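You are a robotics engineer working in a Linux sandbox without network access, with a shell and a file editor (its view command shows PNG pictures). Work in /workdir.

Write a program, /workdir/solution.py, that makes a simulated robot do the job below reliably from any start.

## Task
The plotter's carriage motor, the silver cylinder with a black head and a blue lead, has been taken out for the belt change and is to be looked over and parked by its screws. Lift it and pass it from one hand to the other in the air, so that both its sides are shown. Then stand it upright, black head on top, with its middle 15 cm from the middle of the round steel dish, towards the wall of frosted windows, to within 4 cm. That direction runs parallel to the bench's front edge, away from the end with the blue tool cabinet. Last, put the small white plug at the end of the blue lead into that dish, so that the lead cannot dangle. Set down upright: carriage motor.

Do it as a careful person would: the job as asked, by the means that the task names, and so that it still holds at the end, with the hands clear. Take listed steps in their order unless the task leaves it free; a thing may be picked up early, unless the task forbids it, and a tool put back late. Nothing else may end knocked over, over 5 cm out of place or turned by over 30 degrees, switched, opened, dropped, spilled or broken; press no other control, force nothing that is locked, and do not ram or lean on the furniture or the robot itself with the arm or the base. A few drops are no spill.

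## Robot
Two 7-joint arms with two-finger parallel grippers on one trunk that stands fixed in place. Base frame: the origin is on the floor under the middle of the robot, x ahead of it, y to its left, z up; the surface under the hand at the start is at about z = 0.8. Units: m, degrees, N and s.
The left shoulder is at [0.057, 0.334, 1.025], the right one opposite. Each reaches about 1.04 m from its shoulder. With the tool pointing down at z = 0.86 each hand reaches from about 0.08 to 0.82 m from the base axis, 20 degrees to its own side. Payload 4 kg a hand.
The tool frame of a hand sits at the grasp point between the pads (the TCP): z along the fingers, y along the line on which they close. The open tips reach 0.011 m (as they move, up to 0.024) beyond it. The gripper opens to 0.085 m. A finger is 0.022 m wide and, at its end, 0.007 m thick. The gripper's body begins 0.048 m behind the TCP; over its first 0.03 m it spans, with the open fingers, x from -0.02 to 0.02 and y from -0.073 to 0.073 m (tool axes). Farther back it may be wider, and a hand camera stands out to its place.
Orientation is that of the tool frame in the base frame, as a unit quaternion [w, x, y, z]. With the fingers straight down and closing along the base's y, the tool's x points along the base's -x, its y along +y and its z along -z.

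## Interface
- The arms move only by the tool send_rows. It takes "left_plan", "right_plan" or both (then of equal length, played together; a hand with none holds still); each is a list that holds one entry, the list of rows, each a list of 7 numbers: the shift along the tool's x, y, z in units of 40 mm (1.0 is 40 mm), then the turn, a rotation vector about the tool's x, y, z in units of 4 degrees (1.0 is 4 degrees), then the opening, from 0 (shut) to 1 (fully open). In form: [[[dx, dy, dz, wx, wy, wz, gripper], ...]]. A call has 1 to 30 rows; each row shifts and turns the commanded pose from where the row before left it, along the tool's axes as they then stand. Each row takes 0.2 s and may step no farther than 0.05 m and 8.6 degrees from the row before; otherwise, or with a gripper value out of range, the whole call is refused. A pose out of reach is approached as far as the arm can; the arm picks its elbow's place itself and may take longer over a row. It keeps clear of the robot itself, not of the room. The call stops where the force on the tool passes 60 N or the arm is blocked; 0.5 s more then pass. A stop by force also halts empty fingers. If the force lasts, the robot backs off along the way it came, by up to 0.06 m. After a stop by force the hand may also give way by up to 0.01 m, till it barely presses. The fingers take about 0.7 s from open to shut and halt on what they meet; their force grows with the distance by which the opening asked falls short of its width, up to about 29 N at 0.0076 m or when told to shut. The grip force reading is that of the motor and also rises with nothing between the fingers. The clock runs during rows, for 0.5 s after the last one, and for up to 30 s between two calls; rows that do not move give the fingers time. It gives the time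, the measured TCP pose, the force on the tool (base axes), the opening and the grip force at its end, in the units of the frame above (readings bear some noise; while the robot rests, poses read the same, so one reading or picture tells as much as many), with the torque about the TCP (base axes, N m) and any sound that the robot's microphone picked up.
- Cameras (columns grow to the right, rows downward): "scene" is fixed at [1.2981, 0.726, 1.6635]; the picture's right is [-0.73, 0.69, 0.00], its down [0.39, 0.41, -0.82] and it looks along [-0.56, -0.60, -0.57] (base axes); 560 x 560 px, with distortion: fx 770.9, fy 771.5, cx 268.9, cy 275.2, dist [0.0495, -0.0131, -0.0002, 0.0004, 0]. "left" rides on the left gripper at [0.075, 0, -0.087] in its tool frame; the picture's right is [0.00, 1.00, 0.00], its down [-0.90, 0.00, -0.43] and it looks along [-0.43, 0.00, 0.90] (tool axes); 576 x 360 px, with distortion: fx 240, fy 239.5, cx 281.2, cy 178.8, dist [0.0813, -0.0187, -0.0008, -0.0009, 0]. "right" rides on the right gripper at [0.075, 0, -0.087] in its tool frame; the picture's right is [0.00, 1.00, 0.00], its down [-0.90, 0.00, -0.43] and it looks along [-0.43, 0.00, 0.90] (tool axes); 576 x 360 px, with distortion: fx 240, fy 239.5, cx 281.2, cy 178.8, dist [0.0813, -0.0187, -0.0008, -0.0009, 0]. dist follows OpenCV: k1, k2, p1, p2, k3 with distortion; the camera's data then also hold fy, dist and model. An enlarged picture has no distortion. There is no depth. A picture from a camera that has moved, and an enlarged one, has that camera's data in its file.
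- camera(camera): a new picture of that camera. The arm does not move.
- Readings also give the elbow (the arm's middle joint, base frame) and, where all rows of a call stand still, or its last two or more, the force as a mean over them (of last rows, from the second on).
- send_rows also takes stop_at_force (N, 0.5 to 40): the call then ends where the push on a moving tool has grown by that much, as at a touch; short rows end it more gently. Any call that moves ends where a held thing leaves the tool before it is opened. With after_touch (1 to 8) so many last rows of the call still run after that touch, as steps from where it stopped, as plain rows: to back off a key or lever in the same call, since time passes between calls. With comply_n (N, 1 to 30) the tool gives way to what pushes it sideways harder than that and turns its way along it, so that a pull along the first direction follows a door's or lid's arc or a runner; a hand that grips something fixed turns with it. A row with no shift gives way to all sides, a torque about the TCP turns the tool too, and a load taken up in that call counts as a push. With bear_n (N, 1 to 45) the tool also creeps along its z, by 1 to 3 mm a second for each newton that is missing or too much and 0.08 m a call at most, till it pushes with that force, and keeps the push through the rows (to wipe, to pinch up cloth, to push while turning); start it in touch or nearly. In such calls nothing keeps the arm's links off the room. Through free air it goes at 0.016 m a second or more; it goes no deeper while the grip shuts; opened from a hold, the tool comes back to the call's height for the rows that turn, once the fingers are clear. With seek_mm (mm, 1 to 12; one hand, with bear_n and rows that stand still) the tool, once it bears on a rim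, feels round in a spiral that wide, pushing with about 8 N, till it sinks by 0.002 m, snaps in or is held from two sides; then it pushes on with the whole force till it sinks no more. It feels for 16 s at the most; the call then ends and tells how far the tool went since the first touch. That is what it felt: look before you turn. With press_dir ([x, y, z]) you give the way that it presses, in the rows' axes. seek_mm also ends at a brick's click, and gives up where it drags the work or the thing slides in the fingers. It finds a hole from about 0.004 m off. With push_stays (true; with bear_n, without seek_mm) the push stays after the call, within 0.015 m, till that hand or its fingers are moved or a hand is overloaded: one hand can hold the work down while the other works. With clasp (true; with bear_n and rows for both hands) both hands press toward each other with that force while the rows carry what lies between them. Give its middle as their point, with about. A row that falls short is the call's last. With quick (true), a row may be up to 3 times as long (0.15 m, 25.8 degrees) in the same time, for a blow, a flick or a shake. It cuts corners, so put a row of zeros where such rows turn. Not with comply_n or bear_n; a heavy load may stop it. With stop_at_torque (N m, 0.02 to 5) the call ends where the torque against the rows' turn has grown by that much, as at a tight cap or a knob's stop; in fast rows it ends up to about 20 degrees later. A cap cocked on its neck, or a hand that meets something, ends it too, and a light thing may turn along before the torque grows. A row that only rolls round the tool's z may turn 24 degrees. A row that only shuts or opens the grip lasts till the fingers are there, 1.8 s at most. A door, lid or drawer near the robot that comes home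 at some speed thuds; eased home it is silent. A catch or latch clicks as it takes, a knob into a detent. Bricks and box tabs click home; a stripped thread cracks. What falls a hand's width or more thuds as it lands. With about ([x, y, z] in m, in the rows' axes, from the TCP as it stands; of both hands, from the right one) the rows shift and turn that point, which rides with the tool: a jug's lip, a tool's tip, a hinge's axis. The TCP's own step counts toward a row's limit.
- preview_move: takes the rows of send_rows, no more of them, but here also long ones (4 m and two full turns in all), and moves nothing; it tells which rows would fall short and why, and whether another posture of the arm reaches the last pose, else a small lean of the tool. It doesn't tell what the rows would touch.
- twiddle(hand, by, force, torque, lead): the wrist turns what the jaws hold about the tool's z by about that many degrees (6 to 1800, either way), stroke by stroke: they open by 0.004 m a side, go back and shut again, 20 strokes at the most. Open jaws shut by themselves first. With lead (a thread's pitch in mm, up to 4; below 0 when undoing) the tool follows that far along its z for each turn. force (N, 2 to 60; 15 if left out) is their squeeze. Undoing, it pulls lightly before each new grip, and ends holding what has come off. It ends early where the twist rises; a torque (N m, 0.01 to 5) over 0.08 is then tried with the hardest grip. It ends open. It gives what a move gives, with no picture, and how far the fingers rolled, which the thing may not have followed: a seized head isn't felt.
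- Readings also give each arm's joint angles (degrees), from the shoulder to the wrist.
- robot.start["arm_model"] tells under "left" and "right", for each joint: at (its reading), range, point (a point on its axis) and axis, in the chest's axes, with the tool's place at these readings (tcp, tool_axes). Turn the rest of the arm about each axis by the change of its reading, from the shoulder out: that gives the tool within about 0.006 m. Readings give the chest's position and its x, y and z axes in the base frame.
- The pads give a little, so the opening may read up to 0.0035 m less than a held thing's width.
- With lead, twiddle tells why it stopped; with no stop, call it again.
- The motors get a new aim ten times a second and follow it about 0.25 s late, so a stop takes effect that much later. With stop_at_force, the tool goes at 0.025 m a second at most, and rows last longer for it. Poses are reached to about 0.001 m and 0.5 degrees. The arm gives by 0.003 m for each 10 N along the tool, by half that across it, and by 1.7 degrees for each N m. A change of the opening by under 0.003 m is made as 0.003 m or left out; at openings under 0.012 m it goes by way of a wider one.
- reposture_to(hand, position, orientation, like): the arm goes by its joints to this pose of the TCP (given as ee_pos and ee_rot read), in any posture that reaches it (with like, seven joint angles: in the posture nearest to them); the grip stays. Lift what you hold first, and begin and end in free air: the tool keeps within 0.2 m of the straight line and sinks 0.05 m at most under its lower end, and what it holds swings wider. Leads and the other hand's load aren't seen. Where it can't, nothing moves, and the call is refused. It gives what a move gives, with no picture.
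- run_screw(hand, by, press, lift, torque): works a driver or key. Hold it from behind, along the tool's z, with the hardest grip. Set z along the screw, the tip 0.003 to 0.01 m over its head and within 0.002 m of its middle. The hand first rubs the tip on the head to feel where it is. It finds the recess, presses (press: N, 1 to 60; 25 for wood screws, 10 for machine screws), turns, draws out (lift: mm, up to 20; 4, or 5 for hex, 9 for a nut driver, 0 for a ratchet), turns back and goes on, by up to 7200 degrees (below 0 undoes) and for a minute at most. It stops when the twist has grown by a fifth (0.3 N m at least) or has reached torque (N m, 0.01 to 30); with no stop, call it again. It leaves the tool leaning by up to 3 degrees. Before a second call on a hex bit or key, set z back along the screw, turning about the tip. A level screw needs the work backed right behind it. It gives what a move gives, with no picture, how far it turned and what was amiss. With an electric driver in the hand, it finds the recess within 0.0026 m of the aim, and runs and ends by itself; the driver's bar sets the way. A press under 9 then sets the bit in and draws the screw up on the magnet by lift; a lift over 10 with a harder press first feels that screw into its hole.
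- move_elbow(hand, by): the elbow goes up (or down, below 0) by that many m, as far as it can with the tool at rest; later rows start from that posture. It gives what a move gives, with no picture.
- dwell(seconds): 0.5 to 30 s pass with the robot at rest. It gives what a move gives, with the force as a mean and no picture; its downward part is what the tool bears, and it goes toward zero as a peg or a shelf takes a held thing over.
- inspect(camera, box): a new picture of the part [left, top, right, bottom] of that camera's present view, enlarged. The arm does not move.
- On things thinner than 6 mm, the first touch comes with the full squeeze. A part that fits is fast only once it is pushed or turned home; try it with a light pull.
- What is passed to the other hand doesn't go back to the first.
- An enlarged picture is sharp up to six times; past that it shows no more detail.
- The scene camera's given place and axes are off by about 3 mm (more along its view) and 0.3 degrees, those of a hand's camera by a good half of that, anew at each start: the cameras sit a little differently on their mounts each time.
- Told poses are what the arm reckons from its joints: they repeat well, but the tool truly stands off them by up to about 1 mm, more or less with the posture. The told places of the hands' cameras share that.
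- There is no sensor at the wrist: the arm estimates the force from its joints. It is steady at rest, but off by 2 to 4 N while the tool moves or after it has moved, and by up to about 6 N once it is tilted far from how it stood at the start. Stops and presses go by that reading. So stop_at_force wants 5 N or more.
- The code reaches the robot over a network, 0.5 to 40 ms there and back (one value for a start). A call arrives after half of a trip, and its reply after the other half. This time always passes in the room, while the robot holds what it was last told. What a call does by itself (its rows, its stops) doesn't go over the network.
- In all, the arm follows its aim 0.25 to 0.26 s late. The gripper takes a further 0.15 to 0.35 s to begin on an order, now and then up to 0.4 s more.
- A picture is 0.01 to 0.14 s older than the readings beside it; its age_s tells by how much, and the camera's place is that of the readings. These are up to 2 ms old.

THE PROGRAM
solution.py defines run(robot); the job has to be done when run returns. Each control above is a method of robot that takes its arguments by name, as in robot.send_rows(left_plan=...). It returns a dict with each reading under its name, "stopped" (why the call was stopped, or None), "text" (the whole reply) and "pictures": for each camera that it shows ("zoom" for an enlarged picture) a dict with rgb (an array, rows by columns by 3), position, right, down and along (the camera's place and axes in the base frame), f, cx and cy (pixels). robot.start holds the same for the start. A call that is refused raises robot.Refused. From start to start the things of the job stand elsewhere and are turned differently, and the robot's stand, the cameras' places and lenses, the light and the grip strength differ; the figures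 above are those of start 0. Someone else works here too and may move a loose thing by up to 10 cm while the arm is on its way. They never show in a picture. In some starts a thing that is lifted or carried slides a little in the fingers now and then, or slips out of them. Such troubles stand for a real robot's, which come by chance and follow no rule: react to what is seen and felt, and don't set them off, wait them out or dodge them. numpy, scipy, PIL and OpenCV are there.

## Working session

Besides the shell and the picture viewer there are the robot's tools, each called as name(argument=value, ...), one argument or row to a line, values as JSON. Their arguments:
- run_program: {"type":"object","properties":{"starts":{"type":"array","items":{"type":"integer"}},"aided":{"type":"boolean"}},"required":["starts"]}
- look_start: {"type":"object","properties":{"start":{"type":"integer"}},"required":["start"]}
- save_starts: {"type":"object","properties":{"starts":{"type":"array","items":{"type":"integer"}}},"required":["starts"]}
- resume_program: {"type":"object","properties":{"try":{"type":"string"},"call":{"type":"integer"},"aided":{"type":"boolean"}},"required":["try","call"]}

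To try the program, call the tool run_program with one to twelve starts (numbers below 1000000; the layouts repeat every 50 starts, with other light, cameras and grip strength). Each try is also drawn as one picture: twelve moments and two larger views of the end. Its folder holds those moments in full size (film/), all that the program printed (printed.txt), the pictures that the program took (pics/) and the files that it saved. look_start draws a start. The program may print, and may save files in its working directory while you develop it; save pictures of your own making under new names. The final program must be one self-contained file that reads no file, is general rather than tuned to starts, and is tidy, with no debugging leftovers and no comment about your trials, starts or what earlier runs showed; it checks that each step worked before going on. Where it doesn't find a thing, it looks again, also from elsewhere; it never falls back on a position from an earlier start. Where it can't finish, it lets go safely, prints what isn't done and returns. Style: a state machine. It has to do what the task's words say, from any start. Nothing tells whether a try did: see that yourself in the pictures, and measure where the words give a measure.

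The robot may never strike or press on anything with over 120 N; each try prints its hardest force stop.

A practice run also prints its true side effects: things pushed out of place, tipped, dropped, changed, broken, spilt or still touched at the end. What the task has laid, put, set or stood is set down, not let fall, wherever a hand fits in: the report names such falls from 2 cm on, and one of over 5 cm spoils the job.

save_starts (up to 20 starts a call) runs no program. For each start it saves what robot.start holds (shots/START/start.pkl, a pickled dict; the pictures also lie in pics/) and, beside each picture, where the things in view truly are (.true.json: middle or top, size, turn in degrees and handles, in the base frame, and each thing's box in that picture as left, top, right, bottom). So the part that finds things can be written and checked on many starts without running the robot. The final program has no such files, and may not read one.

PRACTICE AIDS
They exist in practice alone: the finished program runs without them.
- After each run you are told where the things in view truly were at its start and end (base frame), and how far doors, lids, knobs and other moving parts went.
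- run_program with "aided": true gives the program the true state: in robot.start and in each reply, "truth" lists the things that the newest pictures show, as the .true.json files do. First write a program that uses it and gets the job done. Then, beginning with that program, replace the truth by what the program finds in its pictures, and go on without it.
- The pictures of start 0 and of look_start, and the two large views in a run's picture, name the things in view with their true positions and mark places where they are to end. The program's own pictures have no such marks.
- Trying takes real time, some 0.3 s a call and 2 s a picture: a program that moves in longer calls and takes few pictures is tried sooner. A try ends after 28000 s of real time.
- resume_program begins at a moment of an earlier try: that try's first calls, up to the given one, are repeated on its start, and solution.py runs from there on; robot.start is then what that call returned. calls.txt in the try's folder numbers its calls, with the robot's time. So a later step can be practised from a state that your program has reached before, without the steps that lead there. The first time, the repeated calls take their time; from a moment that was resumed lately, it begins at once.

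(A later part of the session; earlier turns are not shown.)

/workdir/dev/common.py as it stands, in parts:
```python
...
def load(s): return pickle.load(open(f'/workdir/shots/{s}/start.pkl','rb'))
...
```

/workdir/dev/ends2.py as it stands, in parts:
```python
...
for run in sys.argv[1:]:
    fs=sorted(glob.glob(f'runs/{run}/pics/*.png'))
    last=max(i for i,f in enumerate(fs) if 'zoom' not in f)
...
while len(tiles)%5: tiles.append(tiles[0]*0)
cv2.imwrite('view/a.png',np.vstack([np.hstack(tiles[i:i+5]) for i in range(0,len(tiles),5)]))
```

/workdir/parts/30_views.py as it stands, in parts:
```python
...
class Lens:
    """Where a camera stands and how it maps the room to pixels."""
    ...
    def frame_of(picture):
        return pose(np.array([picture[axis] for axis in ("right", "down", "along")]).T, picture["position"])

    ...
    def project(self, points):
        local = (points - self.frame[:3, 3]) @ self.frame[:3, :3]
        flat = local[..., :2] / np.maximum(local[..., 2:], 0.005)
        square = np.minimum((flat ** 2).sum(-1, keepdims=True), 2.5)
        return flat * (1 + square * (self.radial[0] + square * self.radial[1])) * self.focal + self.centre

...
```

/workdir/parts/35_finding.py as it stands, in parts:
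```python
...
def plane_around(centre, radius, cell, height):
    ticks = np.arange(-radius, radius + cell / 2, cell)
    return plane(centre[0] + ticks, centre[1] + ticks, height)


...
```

run_program(
  starts=[45,46,47,48,49],
  aided=false,
)

```text
start 45: the program ran to its end; ended at 261 s after 155 calls; force stops 0; side effects: none; picture: runs/026_start45/film.png
truly, at the start (base frame, m): carriage motor middle [0.625, 0.151, 0.859], turned -89.0 degrees; service bench top [0.72, 0.07, 0.8], turned -90.0 degrees; motor lead plug middle [0.467, 0.284, 0.806], turned 91.0 degrees; steel parts dish middle [0.58, -0.08, 0.813], turned -90.0 degrees; left mount screw middle [0.604, 0.183, 0.908], turned -89.0 degrees; motor pulley middle [0.61, 0.161, 0.92], turned to -0.0 degrees (shut 0.0, open 360.0); right mount screw middle [0.617, 0.143, 0.908], turned -89.0 degrees; rear mount screw middle [0.641, 0.176, 0.908], turned -89.0 degrees; tension spring middle [0.664, 0.139, 0.912], turned -89.0 degrees; motor lead middle [0.586, 0.265, 0.803]; sponge middle [0.735, 0.35, 0.816]; cover screw middle [0.57, -0.083, 0.807], turned -135.0 degrees; cover screw middle [0.589, -0.058, 0.807], turned -130.0 degrees; cover screw middle [0.59, -0.099, 0.807], turned 100.0 degrees; middle bench drawer middle [0.56, 0.07, 0.691], slid to 0.0 (shut 0.0, open 0.33)
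truly, at the end (base frame, m): carriage motor middle [0.588, 0.073, 0.859], turned -14.0 degrees; service bench top [0.72, 0.07, 0.8], turned -90.0 degrees; motor lead plug middle [0.577, -0.066, 0.814], turned 131.0 degrees; steel parts dish middle [0.58, -0.08, 0.813], turned -90.0 degrees; star screwdriver middle [0.534, -0.35, 0.813], turned -90.0 degrees
truly, parts that move: motor pulley turns from 0 (shut) to 360 (open) degrees: -0 at the start, -0 to -0 on the way, -0 at the end; middle bench drawer slides from 0 (shut) to 330 (open) mm: 0 at the start, 0 to 0 on the way, 0 at the end; volts dial turns from 0 (shut) to 240 (open) degrees: 0 at the start, 0 to 0 on the way, 0 at the end; tester power switch turns from -12 (shut) to 12 (open) degrees: -12 at the start, -12 to -12 on the way, -12 at the end; left bench drawer slides from 0 (shut) to 330 (open) mm: 0 at the start, 0 to 0 on the way, 0 at the end

start 46: the program ran to its end; ended at 358 s after 211 calls; force stops 0; side effects: none; picture: runs/026_start46/film.png
truly, at the start (base frame, m): carriage motor middle [0.77, -0.05, 0.859], turned 126.0 degrees; service bench top [0.77, 0.02, 0.8], turned -90.0 degrees; motor lead plug middle [0.975, -0.067, 0.806], turned -54.0 degrees; steel parts dish middle [0.63, -0.13, 0.813], turned -90.0 degrees; cover screw middle [0.62, -0.133, 0.807], turned -135.0 degrees; cover screw middle [0.64, -0.149, 0.807], turned 100.0 degrees; cover screw middle [0.639, -0.108, 0.807], turned -130.0 degrees; tension spring middle [0.731, -0.062, 0.912], turned 126.0 degrees; rear mount screw middle [0.771, -0.079, 0.908], turned 126.0 degrees; sponge middle [0.785, 0.3, 0.816]; motor pulley middle [0.787, -0.05, 0.92], turned to -0.0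 degrees (shut 0.0, open 360.0); star screwdriver middle [0.584, -0.4, 0.813], turned -90.0 degrees; left mount screw middle [0.805, -0.064, 0.908], turned 126.0 degrees; left bench drawer middle [0.61, 0.441, 0.691], slid to 0.0 (shut 0.0, open 0.33)
truly, at the end (base frame, m): carriage motor middle [0.614, 0.026, 0.859], turned 149.0 degrees; service bench top [0.77, 0.02, 0.8], turned -90.0 degrees; motor lead plug middle [0.636, -0.133, 0.813], turned -162.0 degrees; steel parts dish middle [0.63, -0.13, 0.813], turned -90.0 degrees; star screwdriver middle [0.584, -0.4, 0.813], turned -90.0 degrees
truly, parts that move: motor pulley turns from 0 (shut) to 360 (open) degrees: -0 at the start, -0 to -0 on the way, -0 at the end; left bench drawer slides from 0 (shut) to 330 (open) mm: 0 at the start, 0 to 0 on the way, 0 at the end; volts dial turns from 0 (shut) to 240 (open) degrees: 0 at the start, 0 to 0 on the way, 0 at the end; middle bench drawer slides from 0 (shut) to 330 (open) mm: 0 at the start, 0 to 0 on the way, 0 at the end; tester power switch turns from -12 (shut) to 12 (open) degrees: -12 at the start, -12 to -12 on the way, -12 at the end; right bench drawer slides from 0 (shut) to 330 (open) mm: 0 at the start, 0 to 0 on the way, 0 at the end

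start 47: the program ran to its end; ended at 262 s after 156 calls; force stops 0; side effects: none; picture: runs/026_start47/film.png
truly, at the start (base frame, m): carriage motor middle [0.779, 0.063, 0.859], turned -145.0 degrees; motor lead plug middle [0.8, 0.268, 0.806], turned 35.0 degrees; steel parts dish middle [0.58, -0.08, 0.813], turned -90.0 degrees; cover screw middle [0.57, -0.083, 0.807], turned -135.0 degrees; cover screw middle [0.59, -0.099, 0.807], turned 100.0 degrees; cover screw middle [0.589, -0.058, 0.807], turned -130.0 degrees; sponge middle [0.735, 0.35, 0.816]; motor pulley middle [0.779, 0.081, 0.92], turned to -0.0 degrees (shut 0.0, open 360.0); right mount screw middle [0.768, 0.065, 0.908], turned -145.0 degrees; left mount screw middle [0.793, 0.098, 0.908], turned -145.0 degrees; rear mount screw middle [0.808, 0.064, 0.908], turned -145.0 degrees; middle bench drawer middle [0.56, 0.07, 0.691], slid to 0.0 (shut 0.0, open 0.33); tension spring middle [0.79, 0.024, 0.912], turned -145.0 degrees; star screwdriver middle [0.534, -0.35, 0.813], turned -90.0 degrees; foam swab middle [0.695, -0.242, 0.806], turned -87.0 degrees; left bench drawer middle [0.56, 0.491, 0.691], slid to 0.0 (shut 0.0, open 0.33)
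truly, at the end (base frame, m): carriage motor middle [0.572, 0.075, 0.859], turned 131.0 degrees; service bench top [0.72, 0.07, 0.8], turned -90.0 degrees; motor lead plug middle [0.597, -0.084, 0.812], turned -140.0 degrees; steel parts dish middle [0.58, -0.08, 0.813], turned -90.0 degrees; star screwdriver middle [0.534, -0.35, 0.813], turned -90.0 degrees
truly, parts that move: motor pulley turns from 0 (shut) to 360 (open) degrees: -0 at the start, -0 to -0 on the way, -0 at the end; middle bench drawer slides from 0 (shut) to 330 (open) mm: 0 at the start, 0 to 0 on the way, 0 at the end; left bench drawer slides from 0 (shut) to 330 (open) mm: 0 at the start, 0 to 0 on the way, 0 at the end; volts dial turns from 0 (shut) to 240 (open) degrees: 0 at the start, 0 to 0 on the way, 0 at the end; tester power switch turns from -12 (shut) to 12 (open) degrees: -12 at the start, -12 to -12 on the way, -12 at the end; right bench drawer slides from 0 (shut) to 330 (open) mm: 0 at the start, 0 to 0 on the way, 0 at the end

start 48: the program ran to its end; ended at 366 s after 211 calls; force stops 0; side effects: none; picture: runs/026_start48/film.png
truly, at the start (base frame, m): carriage motor middle [0.743, -0.008, 0.859], turned 10.0 degrees; service bench top [0.77, -0.03, 0.8], turned -90.0 degrees; motor lead plug middle [0.799, 0.075, 0.806], turned 90.0 degrees; steel parts dish middle [0.63, -0.18, 0.813], turned -90.0 degrees; cover screw middle [0.62, -0.183, 0.807], turned -135.0 degrees; cover screw middle [0.64, -0.199, 0.807], turned 100.0 degrees; cover screw middle [0.639, -0.158, 0.807], turned -130.0 degrees; star screwdriver middle [0.584, -0.45, 0.813], turned -90.0 degrees; rear mount screw middle [0.717, 0.004, 0.908], turned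 10.0 degrees; left mount screw middle [0.716, -0.034, 0.908], turned 10.0 degrees; tension spring middle [0.75, 0.032, 0.912], turned 10.0 degrees; motor pulley middle [0.736, -0.024, 0.92], turned to -0.0 degrees (shut 0.0, open 360.0); foam swab middle [0.745, -0.343, 0.806], turned -87.0 degrees; right mount screw middle [0.753, -0.014, 0.908], turned 10.0 degrees; felt oiler middle [0.728, -0.505, 0.807], turned -87.0 degrees; right bench drawer middle [0.609, -0.451, 0.691], slid to 0.0 (shut 0.0, open 0.33)
truly, at the end (base frame, m): carriage motor middle [0.627, -0.023, 0.859], turned 31.0 degrees; service bench top [0.77, -0.03, 0.8], turned -90.0 degrees; motor lead plug middle [0.642, -0.173, 0.813], turned -140.0 degrees; steel parts dish middle [0.63, -0.18, 0.813], turned -90.0 degrees; star screwdriver middle [0.584, -0.45, 0.813], turned -90.0 degrees
truly, parts that move: motor pulley turns from 0 (shut) to 360 (open) degrees: -0 at the start, -0 to -0 on the way, 0 at the end; right bench drawer slides from 0 (shut) to 330 (open) mm: 0 at the start, 0 to 0 on the way, 0 at the end; volts dial turns from 0 (shut) to 240 (open) degrees: 0 at the start, 0 to 0 on the way, 0 at the end; middle bench drawer slides from 0 (shut) to 330 (open) mm: 0 at the start, 0 to 0 on the way, 0 at the end; tester power switch turns from -12 (shut) to 12 (open) degrees: -12 at the start, -12 to -12 on the way, -12 at the end; left bench drawer slides from 0 (shut) to 330 (open) mm: 0 at the start, 0 to 0 on the way, 0 at the end

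start 49: the program ran to its end; ended at 272 s after 155 calls; force stops 0; side effects: none; picture: runs/026_start49/film.png
truly, at the start (base frame, m): carriage motor middle [0.849, -0.048, 0.859], turned 168.0 degrees; service bench top [0.77, 0.02, 0.8], turned -90.0 degrees; motor lead plug middle [1.015, 0.075, 0.806], turned -13.0 degrees; steel parts dish middle [0.63, -0.13, 0.813], turned -90.0 degrees; cover screw middle [0.62, -0.133, 0.807], turned -135.0 degrees; cover screw middle [0.64, -0.149, 0.807], turned 100.0 degrees; cover screw middle [0.639, -0.108, 0.807], turned -130.0 degrees; star screwdriver middle [0.584, -0.4, 0.813], turned -90.0 degrees
truly, at the end (base frame, m): carriage motor middle [0.623, 0.014, 0.859], turned 152.0 degrees; service bench top [0.77, 0.02, 0.8], turned -90.0 degrees; motor lead plug middle [0.648, -0.116, 0.814], turned 138.0 degrees; steel parts dish middle [0.63, -0.13, 0.813], turned -90.0 degrees; star screwdriver middle [0.584, -0.4, 0.813], turned -90.0 degrees
truly, parts that move: motor pulley turns from 0 (shut) to 360 (open) degrees: -0 at the start, -0 to -0 on the way, -0 at the end; volts dial turns from 0 (shut) to 240 (open) degrees: 0 at the start, 0 to 0 on the way, 0 at the end; tester power switch turns from -12 (shut) to 12 (open) degrees: -12 at the start, -12 to -12 on the way, -12 at the end; middle bench drawer slides from 0 (shut) to 330 (open) mm: 0 at the start, 0 to 0 on the way, 0 at the end; right bench drawer slides from 0 (shut) to 330 (open) mm: 0 at the start, 0 to 0 on the way, 0 at the end
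```

```bash
cd /workdir; cat > dev/strip.py <<'E'
import sys,glob,json,cv2,numpy as np,re
# usage: strip.py run first last cols : the program's own zoom pictures by number
run,a,b,cols=sys.argv[1],int(sys.argv[2]),int(sys.argv[3]),int(sys.argv[4]);tiles=[]
for f in sorted(glob.glob(f'runs/{run}/pics/*zoom.png')):
    n=int(f.split('/')[-1][:3])
    if a<=n<=b:
        im=cv2.resize(cv2.imread(f),(256,160));cv2.putText(im,str(n),(4,16),0,.55,(0,255,0),2);tiles.append(im)
while len(tiles)%cols: tiles.append(tiles[0]*0)
cv2.imwrite(sys.argv[5] if len(sys.argv)>5 else 'view/a.png',np.vstack([np.hstack(tiles[i:i+cols]) for i in range(0,len(tiles),cols)]))
E
for s in 46 48; do cat runs/026_start$s/printed.txt; awk '{printf "%s:%s:%s ", $1,int($2),substr($4,1,3)}' runs/026_start$s/calls.txt | cut -d' ' -f17-135; echo; done; python dev/strip.py 026_start46 25 135 6 view/a.png;  python dev/strip.py 026_start48 25 135 6 view/b.png
```

```text
17:28:ins 18:44:rep 19:50:rep 20:52:sen 21:53:sen 22:53:ins 23:55:sen 24:55:ins 25:57:sen 26:57:ins 27:59:sen 28:59:ins 29:62:sen 30:62:ins 31:64:sen 32:66:sen 33:66:ins 34:66:ins 35:67:pre 36:70:sen 37:72:sen 38:74:sen 39:77:sen 40:77:ins 41:77:ins 42:78:cam 43:78:cam 44:78:cam 45:78:pre 46:80:sen 47:80:ins 48:80:ins 49:82:sen 50:83:sen 51:85:sen 52:87:sen 53:89:sen 54:90:sen 55:93:sen 56:96:sen 57:104:rep 58:105:sen 59:105:cam 60:105:cam 61:106:cam 62:109:sen 63:109:cam 64:109:cam 65:111:sen 66:111:cam 67:111:cam 68:115:sen 69:115:ins 70:115:ins 71:121:sen 72:121:ins 73:121:ins 74:133:rep 75:142:rep 76:144:sen 77:145:sen 78:145:ins 79:147:sen 80:147:ins 81:149:sen 82:149:ins 83:151:sen 84:151:ins 85:154:sen 86:154:ins 87:156:sen 88:158:sen 89:158:ins 90:158:ins 91:160:pre 92:163:sen 93:166:sen 94:169:sen 95:171:sen 96:171:ins 97:172:ins 98:182:rep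 99:184:sen 100:184:ins 101:184:ins 102:186:sen 103:187:sen 104:187:ins 105:187:ins 106:189:sen 107:191:sen 108:193:sen 109:196:sen 110:197:sen 111:198:sen 112:201:sen 113:203:sen 114:212:rep 115:213:sen 116:213:ins 117:213:ins 118:214:cam 119:214:cam 120:214:cam 121:214:pre 122:217:sen 123:217:ins 124:217:ins 125:219:sen 126:221:sen 127:223:sen 128:225:sen 129:227:sen 130:228:sen 131:231:sen 132:237:sen 133:247:rep 134:248:sen 135:248:cam

17:29:ins 18:46:rep 19:53:rep 20:55:sen 21:57:sen 22:57:ins 23:59:sen 24:59:ins 25:60:sen 26:60:ins 27:62:sen 28:62:ins 29:65:sen 30:65:ins 31:67:sen 32:69:sen 33:69:ins 34:69:ins 35:70:pre 36:73:sen 37:76:sen 38:79:sen 39:82:sen 40:82:ins 41:82:ins 42:83:cam 43:83:cam 44:83:cam 45:83:pre 46:85:sen 47:85:ins 48:85:ins 49:86:sen 50:89:sen 51:91:sen 52:92:sen 53:94:sen 54:96:sen 55:98:sen 56:101:sen 57:109:rep 58:111:sen 59:111:cam 60:111:cam 61:111:cam 62:114:sen 63:114:cam 64:114:cam 65:116:sen 66:116:cam 67:116:cam 68:120:sen 69:120:ins 70:120:ins 71:126:sen 72:126:ins 73:126:ins 74:139:rep 75:149:rep 76:151:sen 77:152:sen 78:152:ins 79:154:sen 80:154:ins 81:156:sen 82:156:ins 83:157:sen 84:157:ins 85:160:sen 86:160:ins 87:162:sen 88:165:sen 89:165:ins 90:165:ins 91:166:pre 92:169:sen 93:173:sen 94:175:sen 95:178:sen 96:178:ins 97:178:ins 98:183:rep 99:185:sen 100:185:ins 101:185:ins 102:187:sen 103:188:sen 104:188:ins 105:188:ins 106:190:sen 107:193:sen 108:194:sen 109:196:sen 110:197:sen 111:199:sen 112:201:sen 113:203:sen 114:216:rep 115:217:sen 116:218:ins 117:218:ins 118:218:cam 119:218:cam 120:218:cam 121:218:pre 122:221:sen 123:221:ins 124:221:ins 125:223:sen 126:224:sen 127:226:sen 128:229:sen 129:230:sen 130:232:sen 131:234:sen 132:236:sen 133:242:rep 134:243:sen 135:243:cam
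```

View /workdir/view/a.png

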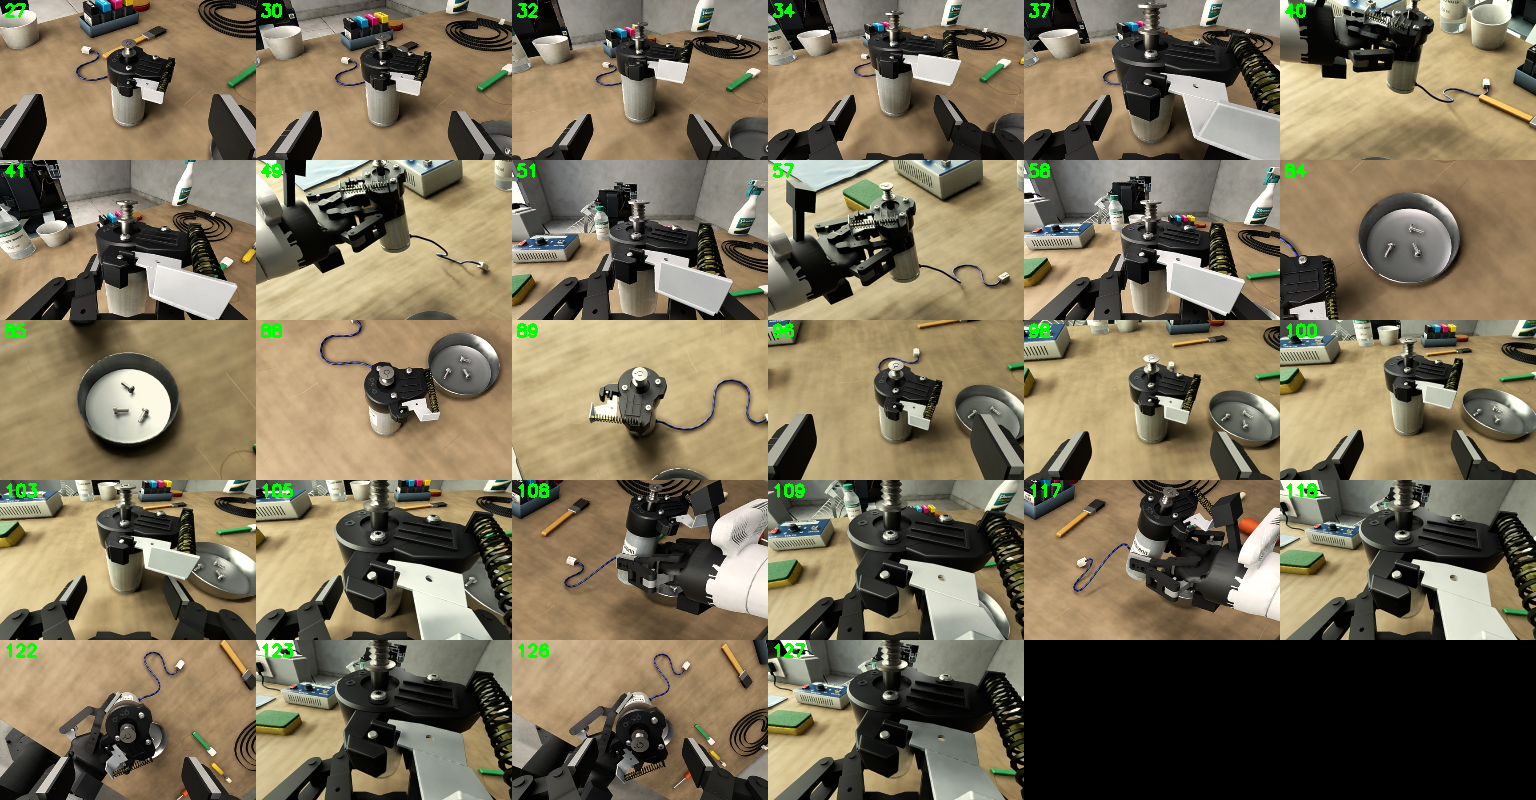

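View /workdir/view/b.png

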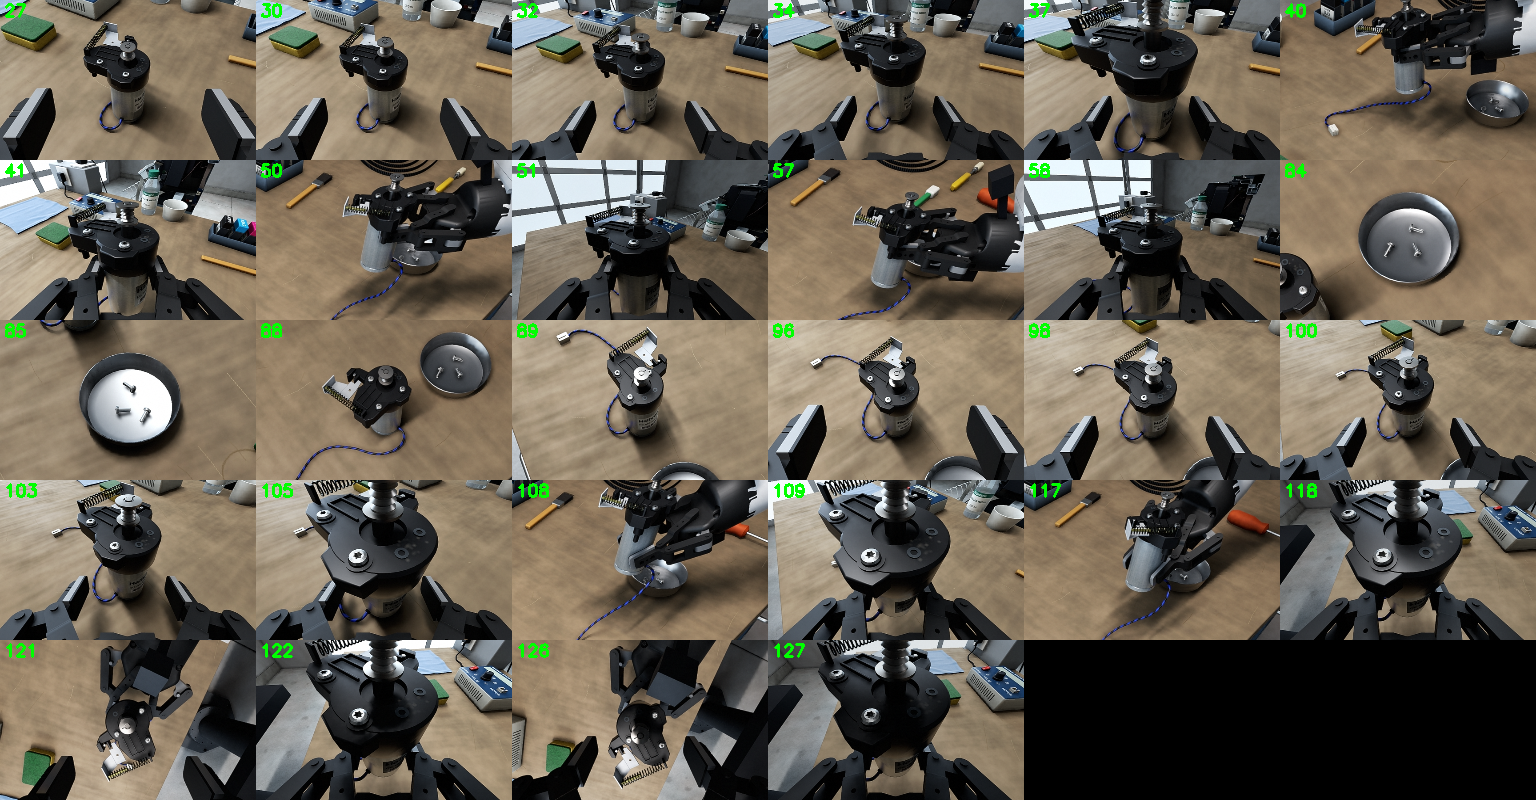

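run_program(
  starts=[5014,6123,7202,8335,9478],
  aided=false,
)

```text
start 5014: the program ran to its end; ended at 249 s after 156 calls; force stops 0; side effects: none; picture: runs/027_start5014/film.png
truly, at the start (base frame, m): carriage motor middle [0.793, -0.017, 0.859], turned 75.0 degrees; service bench top [0.72, 0.02, 0.8], turned -90.0 degrees; motor lead plug middle [0.749, 0.125, 0.806], turned 90.0 degrees; steel parts dish middle [0.58, -0.13, 0.813], turned -90.0 degrees; cover screw middle [0.57, -0.133, 0.807], turned -135.0 degrees; cover screw middle [0.59, -0.149, 0.807], turned 100.0 degrees; cover screw middle [0.589, -0.108, 0.807], turned -130.0 degrees; sponge middle [0.735, 0.3, 0.816]; star screwdriver middle [0.534, -0.4, 0.813], turned -90.0 degrees; tension spring middle [0.76, 0.006, 0.912], turned 75.0 degrees; foam swab middle [0.695, -0.292, 0.806], turned -87.0 degrees; rear mount screw middle [0.771, -0.036, 0.908], turned 75.0 degrees; left bench drawer middle [0.56, 0.441, 0.691], slid to 0.0 (shut 0.0, open 0.33); motor pulley middle [0.805, -0.03, 0.92], turned to -0.0 degrees (shut 0.0, open 360.0); right mount screw middle [0.803, -0.011, 0.908], turned 75.0 degrees; middle bench drawer middle [0.56, 0.02, 0.691], slid to 0.0 (shut 0.0, open 0.33)
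truly, at the end (base frame, m): carriage motor middle [0.582, 0.028, 0.859], turned 30.0 degrees; service bench top [0.72, 0.02, 0.8], turned -90.0 degrees; motor lead plug middle [0.577, -0.12, 0.813], turned 146.0 degrees; steel parts dish middle [0.58, -0.13, 0.813], turned -90.0 degrees; star screwdriver middle [0.534, -0.4, 0.813], turned -90.0 degrees
truly, parts that move: left bench drawer slides from 0 (shut) to 330 (open) mm: 0 at the start, 0 to 0 on the way, 0 at the end; motor pulley turns from 0 (shut) to 360 (open) degrees: -0 at the start, -0 to -0 on the way, 0 at the end; middle bench drawer slides from 0 (shut) to 330 (open) mm: 0 at the start, 0 to 0 on the way, 0 at the end; volts dial turns from 0 (shut) to 240 (open) degrees: 0 at the start, 0 to 0 on the way, 0 at the end; tester power switch turns from -12 (shut) to 12 (open) degrees: -12 at the start, -12 to -12 on the way, -12 at the end; right bench drawer slides from 0 (shut) to 330 (open) mm: 0 at the start, 0 to 0 on the way, 0 at the end

start 6123: the program ran to its end; ended at 268 s after 155 calls; force stops 0; side effects: none; picture: runs/027_start6123/film.png
truly, at the start (base frame, m): carriage motor middle [0.583, 0.15, 0.859], turned 108.0 degrees; service bench top [0.67, 0.02, 0.8], turned -90.0 degrees; motor lead plug middle [0.772, 0.068, 0.806], turned -72.0 degrees; steel parts dish middle [0.53, -0.13, 0.813], turned -90.0 degrees; tension spring middle [0.542, 0.151, 0.912], turned 108.0 degrees; right mount screw middle [0.588, 0.16, 0.908], turned 108.0 degrees; rear mount screw middle [0.575, 0.122, 0.908], turned 108.0 degrees; motor pulley middle [0.6, 0.145, 0.92], turned to -0.0 degrees (shut 0.0, open 360.0); left mount screw middle [0.612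, 0.126, 0.908], turned 108.0 degrees; cover screw middle [0.52, -0.133, 0.807], turned -135.0 degrees; cover screw middle [0.54, -0.149, 0.807], turned 100.0 degrees; cover screw middle [0.539, -0.108, 0.807], turned -130.0 degrees; foam swab middle [0.645, -0.292, 0.806], turned -87.0 degrees; star screwdriver middle [0.484, -0.4, 0.813], turned -90.0 degrees; sponge middle [0.685, 0.3, 0.816]; motor lead middle [0.652, 0.052, 0.803]
truly, at the end (base frame, m): carriage motor middle [0.518, 0.018, 0.859], turned 135.0 degrees; service bench top [0.67, 0.02, 0.8], turned -90.0 degrees; motor lead plug middle [0.549, -0.135, 0.814], turned -165.0 degrees; steel parts dish middle [0.53, -0.13, 0.813], turned -90.0 degrees; star screwdriver middle [0.484, -0.4, 0.813], turned -90.0 degrees; felt oiler middle [0.628, -0.455, 0.807], turned -87.0 degrees
truly, parts that move: motor pulley turns from 0 (shut) to 360 (open) degrees: -0 at the start, -0 to -0 on the way, -0 at the end; volts dial turns from 0 (shut) to 240 (open) degrees: 0 at the start, 0 to 0 on the way, 0 at the end; tester power switch turns from -12 (shut) to 12 (open) degrees: -12 at the start, -12 to -12 on the way, -12 at the end; middle bench drawer slides from 0 (shut) to 330 (open) mm: 0 at the start, 0 to 0 on the way, 0 at the end; right bench drawer slides from 0 (shut) to 330 (open) mm: 0 at the start, 0 to 0 on the way, 0 at the end

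start 7202: the program ran to its end; ended at 270 s after 155 calls; force stops 0; side effects: none; picture: runs/027_start7202/film.png
truly, at the start (base frame, m): carriage motor middle [0.651, 0.084, 0.859], turned 96.0 degrees; service bench top [0.72, -0.03, 0.8], turned -90.0 degrees; motor lead plug middle [0.819, -0.035, 0.806], turned -84.0 degrees; steel parts dish middle [0.58, -0.18, 0.813], turned -90.0 degrees; tension spring middle [0.611, 0.094, 0.912], turned 96.0 degrees; rear mount screw middle [0.637, 0.058, 0.908], turned 96.0 degrees; right mount screw middle [0.657, 0.093, 0.908], turned 96.0 degrees; motor pulley middle [0.666, 0.076, 0.92], turned to -0.0 degrees (shut 0.0, open 360.0); left mount screw middle [0.674, 0.054, 0.908], turned 96.0 degrees; cover screw middle [0.57, -0.183, 0.807], turned -135.0 degrees; cover screw middle [0.589, -0.158, 0.807], turned -130.0 degrees; cover screw middle [0.59, -0.199, 0.807], turned 100.0 degrees; sponge middle [0.735, 0.25, 0.816]; motor lead middle [0.698, -0.026, 0.803]; middle bench drawer middle [0.56, -0.03, 0.691], slid to 0.0 (shut 0.0, open 0.33); star screwdriver middle [0.534, -0.45, 0.813], turned -90.0 degrees
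truly, at the end (base frame, m): carriage motor middle [0.572, -0.034, 0.859], turned 134.0 degrees; service bench top [0.72, -0.03, 0.8], turned -90.0 degrees; motor lead plug middle [0.595, -0.183, 0.814], turned 178.0 degrees; steel parts dish middle [0.58, -0.18, 0.813], turned -90.0 degrees; star screwdriver middle [0.534, -0.45, 0.813], turned -90.0 degrees; felt oiler middle [0.678, -0.505, 0.807], turned -87.0 degrees
truly, parts that move: motor pulley turns from 0 (shut) to 360 (open) degrees: -0 at the start, -0 to -0 on the way, -0 at the end; middle bench drawer slides from 0 (shut) to 330 (open) mm: 0 at the start, 0 to 0 on the way, 0 at the end; volts dial turns from 0 (shut) to 240 (open) degrees: 0 at the start, 0 to 0 on the way, 0 at the end; tester power switch turns from -12 (shut) to 12 (open) degrees: -12 at the start, -12 to -12 on the way, -12 at the end; right bench drawer slides from 0 (shut) to 330 (open) mm: 0 at the start, 0 to 0 on the way, 0 at the end

start 8335: the program ran to its end; ended at 259 s after 162 calls; force stops 0; side effects: none; picture: runs/027_start8335/film.png
truly, at the start (base frame, m): carriage motor middle [0.819, 0.026, 0.859], turned 93.0 degrees; service bench top [0.72, 0.07, 0.8], turned -90.0 degrees; motor lead plug middle [0.749, 0.175, 0.806], turned 90.0 degrees; steel parts dish middle [0.58, -0.08, 0.813], turned -90.0 degrees; cover screw middle [0.57, -0.083, 0.807], turned -135.0 degrees; cover screw middle [0.59, -0.099, 0.807], turned 100.0 degrees; cover screw middle [0.589, -0.058, 0.807], turned -130.0 degrees; star screwdriver middle [0.534, -0.35, 0.813], turned -90.0 degrees; foam swab middle [0.695, -0.242, 0.806], turned -87.0 degrees; felt oiler middle [0.678, -0.405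, 0.807], turned -87.0 degrees; tension spring middle [0.779, 0.037, 0.912], turned 93.0 degrees; right bench drawer middle [0.56, -0.351, 0.691], slid to 0.0 (shut 0.0, open 0.33); rear mount screw middle [0.803, 0.001, 0.908], turned 93.0 degrees
truly, at the end (base frame, m): carriage motor middle [0.576, 0.08, 0.859], turned 59.0 degrees; service bench top [0.72, 0.07, 0.8], turned -90.0 degrees; motor lead plug middle [0.596, -0.066, 0.815], turned 114.0 degrees; steel parts dish middle [0.58, -0.08, 0.813], turned -90.0 degrees; star screwdriver middle [0.534, -0.35, 0.813], turned -90.0 degrees
truly, parts that move: right bench drawer slides from 0 (shut) to 330 (open) mm: 0 at the start, 0 to 0 on the way, 0 at the end; motor pulley turns from 0 (shut) to 360 (open) degrees: -0 at the start, -0 to -0 on the way, -0 at the end; middle bench drawer slides from 0 (shut) to 330 (open) mm: 0 at the start, 0 to 0 on the way, 0 at the end; volts dial turns from 0 (shut) to 240 (open) degrees: 0 at the start, 0 to 0 on the way, 0 at the end; tester power switch turns from -12 (shut) to 12 (open) degrees: -12 at the start, -12 to -12 on the way, -12 at the end

start 9478: the program ran to its end; ended at 263 s after 155 calls; force stops 0; side effects: none; picture: runs/027_start9478/film.png
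truly, at the start (base frame, m): carriage motor middle [0.759, 0.001, 0.859], turned 179.0 degrees; service bench top [0.72, -0.03, 0.8], turned -90.0 degrees; motor lead plug middle [0.896, 0.154, 0.806], turned -1.0 degrees; steel parts dish middle [0.58, -0.18, 0.813], turned -90.0 degrees; cover screw middle [0.57, -0.183, 0.807], turned -135.0 degrees; cover screw middle [0.589, -0.158, 0.807], turned -130.0 degrees; cover screw middle [0.59, -0.199, 0.807], turned 100.0 degrees; tension spring middle [0.744, -0.038, 0.912], turned 179.0 degrees; right mount screw middle [0.751, 0.008, 0.908], turned 179.0 degrees; star screwdriver middle [0.534, -0.45, 0.813], turned -90.0 degrees; motor pulley middle [0.769, 0.015, 0.92], turned to -0.0 degrees (shut 0.0, open 360.0)
truly, at the end (base frame, m): carriage motor middle [0.574, -0.038, 0.859], turned 167.0 degrees; service bench top [0.72, -0.03, 0.8], turned -90.0 degrees; motor lead plug middle [0.613, -0.169, 0.814], turned -138.0 degrees; steel parts dish middle [0.58, -0.18, 0.813], turned -90.0 degrees; star screwdriver middle [0.534, -0.45, 0.813], turned -90.0 degrees; felt oiler middle [0.678, -0.505, 0.807], turned -87.0 degrees
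truly, parts that move: motor pulley turns from 0 (shut) to 360 (open) degrees: -0 at the start, -0 to -0 on the way, -0 at the end; volts dial turns from 0 (shut) to 240 (open) degrees: 0 at the start, 0 to 0 on the way, 0 at the end; tester power switch turns from -12 (shut) to 12 (open) degrees: -12 at the start, -12 to -12 on the way, -12 at the end; middle bench drawer slides from 0 (shut) to 330 (open) mm: 0 at the start, 0 to 0 on the way, 0 at the end; right bench drawer slides from 0 (shut) to 330 (open) mm: 0 at the start, 0 to 0 on the way, 0 at the end
```

```bash
cd /workdir; cat > dev/proof.py <<'E'
import sys,glob,json,cv2,numpy as np
cols=[]
for run in sys.argv[1:]:
    fs=sorted(glob.glob(f'runs/{run}/pics/*.png'));kind=[f.split('_')[-1][:-4] for f in fs]
    sc=[i for i,k in enumerate(kind) if k=='scene']
    # the scene picture of the last stand_motor: third from the end are survey, lay_plug, survey
    held=sc[-4];z=[i for i in range(held) if kind[i]=='zoom']
    last=max(i for i,k in enumerate(kind) if k!='zoom');e=[i for i in range(last,len(fs))if kind[i]=='zoom']
    def sq(i):
        im=cv2.imread(fs[i]);h,w=im.shape[:2]
        if kind[i]=='scene': return cv2.resize(im[60:500,60:500],(300,300))[30:270]
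        return cv2.resize(im[:,w//2-h*5//8:w//2+h*5//8],(300,240))
    c=np.vstack([sq(z[-4]),sq(held),sq(e[1])]);cv2.putText(c,run[4:],(4,16),0,.55,(0,255,0),2);cols.append(c)
cv2.imwrite('view/a.png',np.vstack([np.hstack(cols[:5]),np.hstack(cols[5:])]))
E
python dev/proof.py 026_start4{5,6,7,8,9} 027_start{5014,6123,7202,8335,9478}; cat runs/02[67]_start*/printed.txt
for s in 8335 9478; do awk '{printf "%s ", substr($4,1,1) substr($4,3,1)}' runs/027_start$s/calls.txt; echo; done
python - <<'E'
import numpy as np
R={45:((588,73),(577,-66),(580,-80)),46:((614,26),(636,-133),(630,-130)),47:((572,75),(597,-84),(580,-80)),48:((627,-23),(642,-173),(630,-180)),49:((623,14),(648,-116),(630,-130)),5014:((582,28),(577,-120),(580,-130)),6123:((518,18),(549,-135),(530,-130)),7202:((572,-34),(595,-183),(580,-180)),8335:((576,80),(596,-66),(580,-80)),9478:((574,-38),(613,-169),(580,-180))}
for s,(m,p,d) in R.items(): print(s,'motor off %.0f'%np.hypot(m[0]-d[0],m[1]-d[1]-150),'plug r %.0f'%np.hypot(p[0]-d[0],p[1]-d[1]))
E
cmp solution.py runs/027_start9478/solution.py && echo same
```

```text
rp sn rp cm cm cm sn cm cm sn cm cm sn is is sn is is rp rp sn sn is sn is sn is sn is sn is sn sn is is pe sn sn sn sn is is is is pe sn is is rp sn is is sn sn is is sn sn sn sn sn sn sn sn rp sn is is cm cm cm pe sn is is sn sn sn sn sn sn sn sn rp sn cm cm cm sn cm cm sn cm cm sn is is sn is is sn is is sn rp rp sn sn is sn sn is sn sn sn sn cm cm cm pe sn sn sn sn sn sn sn sn sn sn sn rp sn cm cm cm sn cm cm sn cm cm sn is is sn is is sn is is sn is is sn is is sn is is rp rp 
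rp rp cm cm cm sn cm cm sn cm cm sn is is sn is is rp rp sn sn is sn is sn is sn is sn is sn sn is is pe sn sn sn sn is is rp sn is is sn sn is is sn sn sn sn sn sn sn sn rp sn is is cm cm cm pe sn is is sn sn sn sn sn sn sn sn rp sn cm cm cm sn cm cm sn cm cm sn is is sn is is sn is is sn rp rp sn sn is sn sn is sn sn sn sn cm cm cm pe sn sn sn sn sn sn sn sn sn sn sn rp sn cm cm cm sn cm cm sn cm cm sn is is sn is is sn is is sn is is sn is is sn is is rp rp 
45 motor off 9 plug r 14
46 motor off 17 plug r 7
47 motor off 9 plug r 17
48 motor off 8 plug r 14
49 motor off 9 plug r 23
5014 motor off 8 plug r 10
6123 motor off 12 plug r 20
7202 motor off 9 plug r 15
8335 motor off 11 plug r 21
9478 motor off 10 plug r 35
same
```

View /workdir/view/a.png

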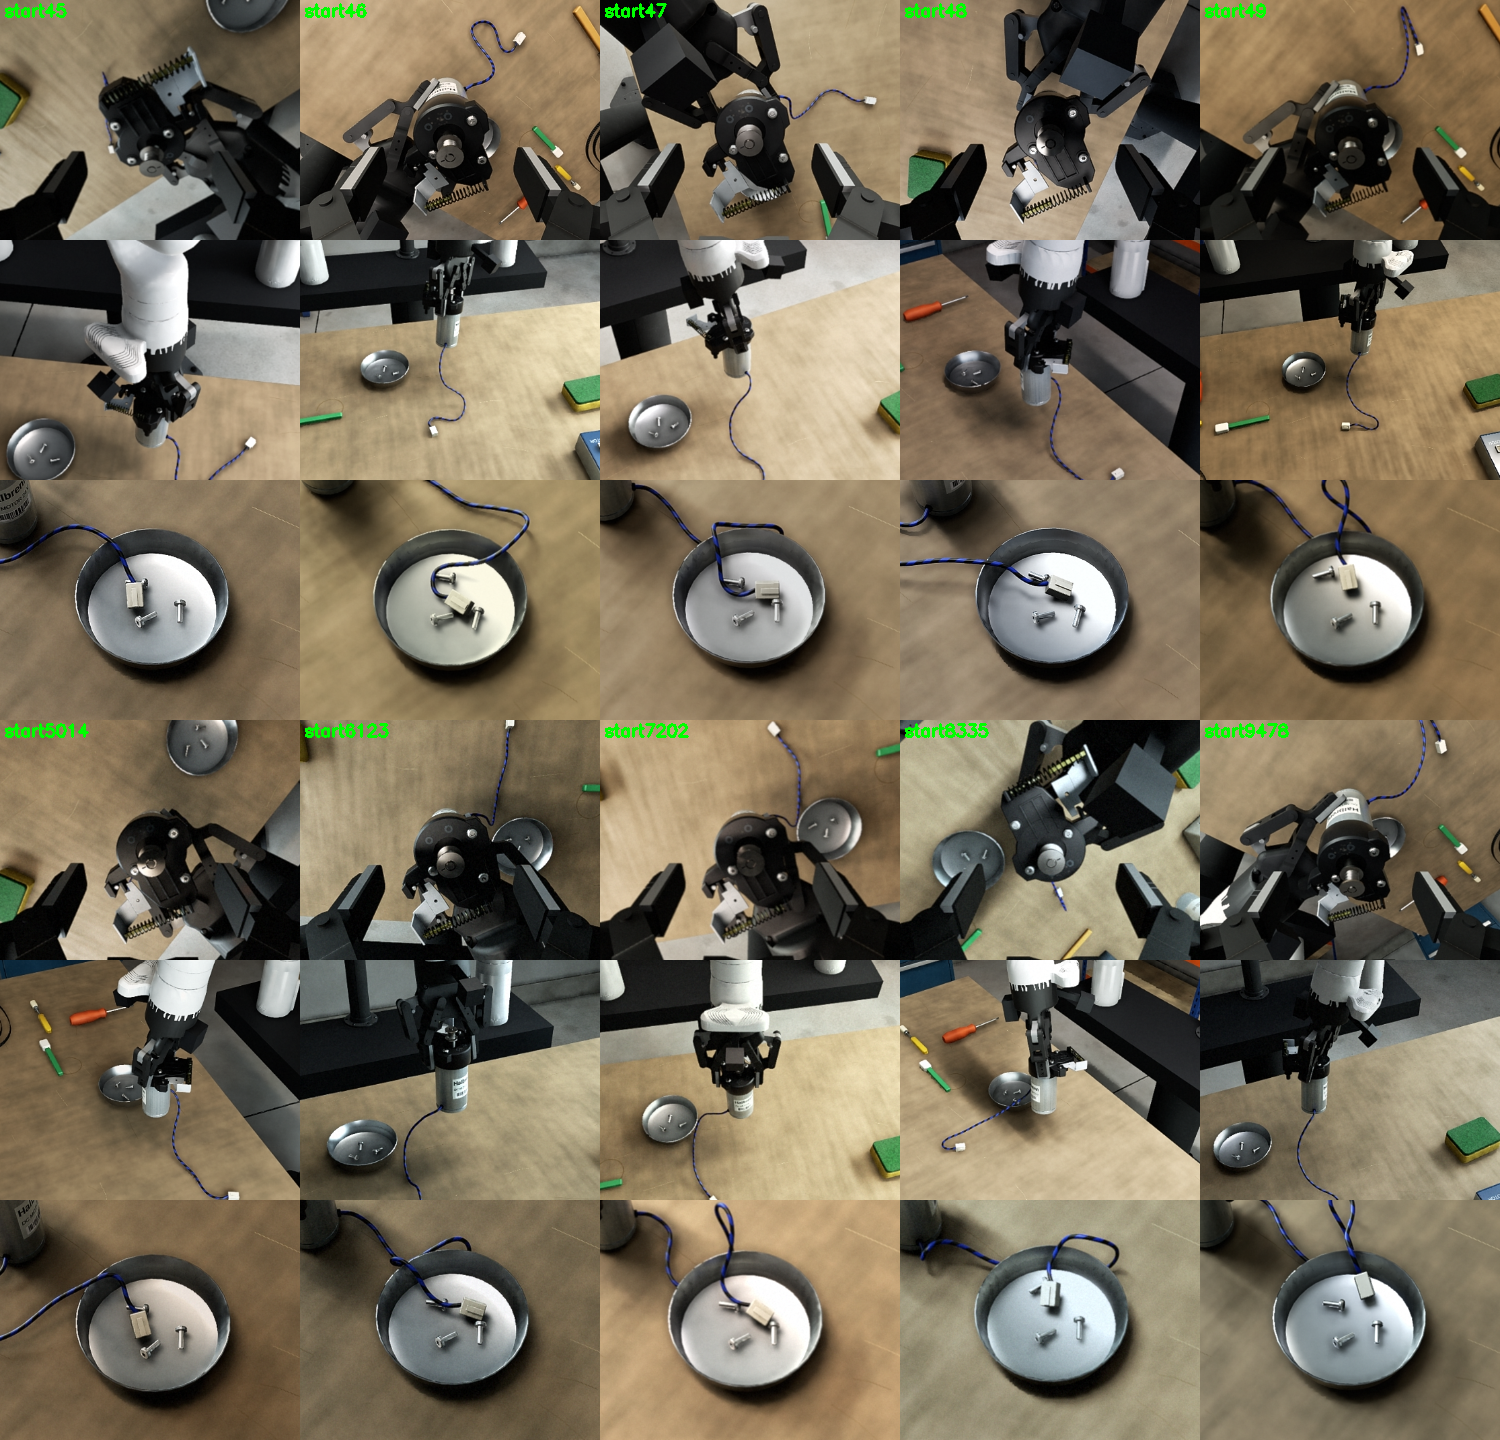

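```bash
cd /workdir; cat runs/027_start8335/pics/$(ls runs/027_start8335/pics | grep zoom.json | head -1) | tr -d ' \n' | cut -c1-400; echo; cat > dev/topdown.py <<'E'
import sys,glob,json,cv2,numpy as np
sys.path.insert(0,'/workdir');import solution as S
def top(f):
    p=json.load(open(f[:-3]+'json'));p['rgb']=cv2.imread(f);L=S.Lens(S.Lens.frame_of(p),p)
    o,d=L.frame[:3,3],L.frame[:3,2];c=o+d*(0.82-o[2])/d[2]
    pts=S.plane_around(c,0.042,0.0004,0.007)
    return cv2.remap(p['rgb'],L.project(pts).astype(np.float32),None,cv2.INTER_CUBIC)[::-1,::-1].copy()
tiles=[]
for run in sys.argv[1:]:
    fs=sorted(glob.glob(f'runs/{run}/pics/*.png'));z=[f for f in fs if 'zoom' in f]
    last=max(i for i,f in enumerate(fs) if 'zoom' not in f);e=[f for f in fs[last:] if 'zoom' in f]
    t=np.vstack([top(z[1]),top(e[0]),top(e[1])]);cv2.putText(t,run,(4,16),0,.5,(0,255,0),2);tiles.append(t)
cv2.imwrite('view/a.png',np.hstack(tiles))
E
python dev/topdown.py 027_start8335 026_start49 026_start45 026_start48 027_start5014 025_start13 022_start85; python dev/strip.py 027_start8335 38 66 6 view/b.png
```

```text
{"position":[0.4358,0.1054,1.2285],"right":[-0.7893,-0.6141,0.0037],"down":[-0.5901,0.7567,-0.2814],"along":[0.17,-0.2242,-0.9596],"f":918.6,"cx":290.1,"cy":395.6,"age_s":0.1}
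```

View /workdir/view/a.png

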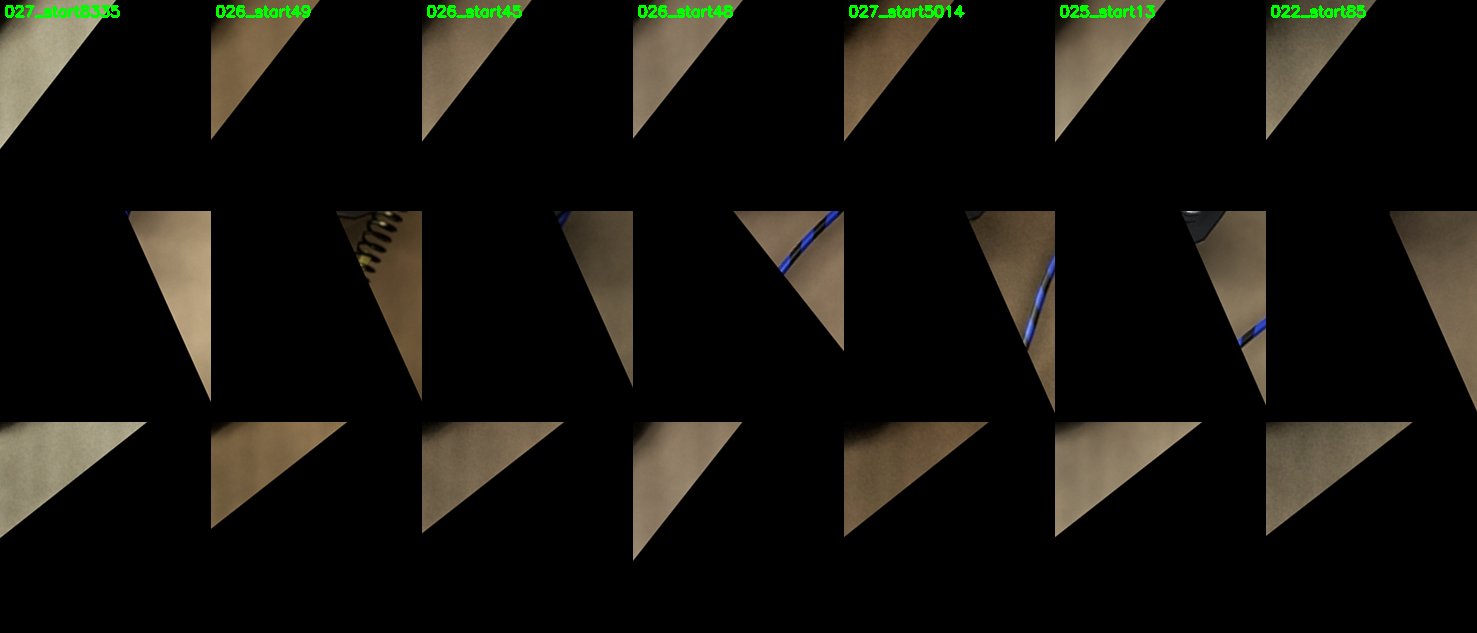

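View /workdir/view/b.png

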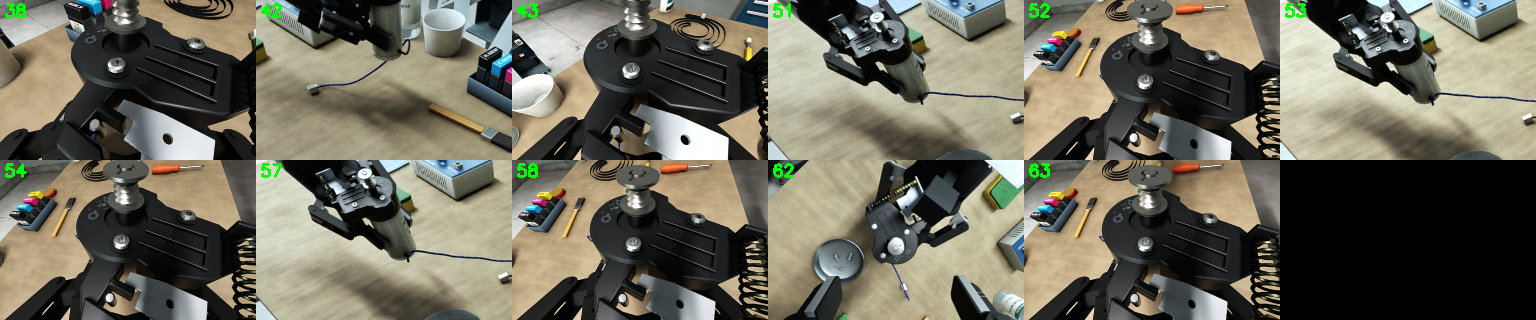

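```bash
cd /workdir; sed -i 's|o,d=L.frame\[:3,3\],L.frame\[:3,2\]|o=L.frame[:3,3];d=L.frame[:3,:3]@np.r_[(np.array(L.shape[::-1])/2-L.centre)/L.focal,1]|' dev/topdown.py; python dev/topdown.py 027_start8335 026_start49 026_start45 026_start48 027_start5014 025_start13 022_start85
```

```text
(no output)
```

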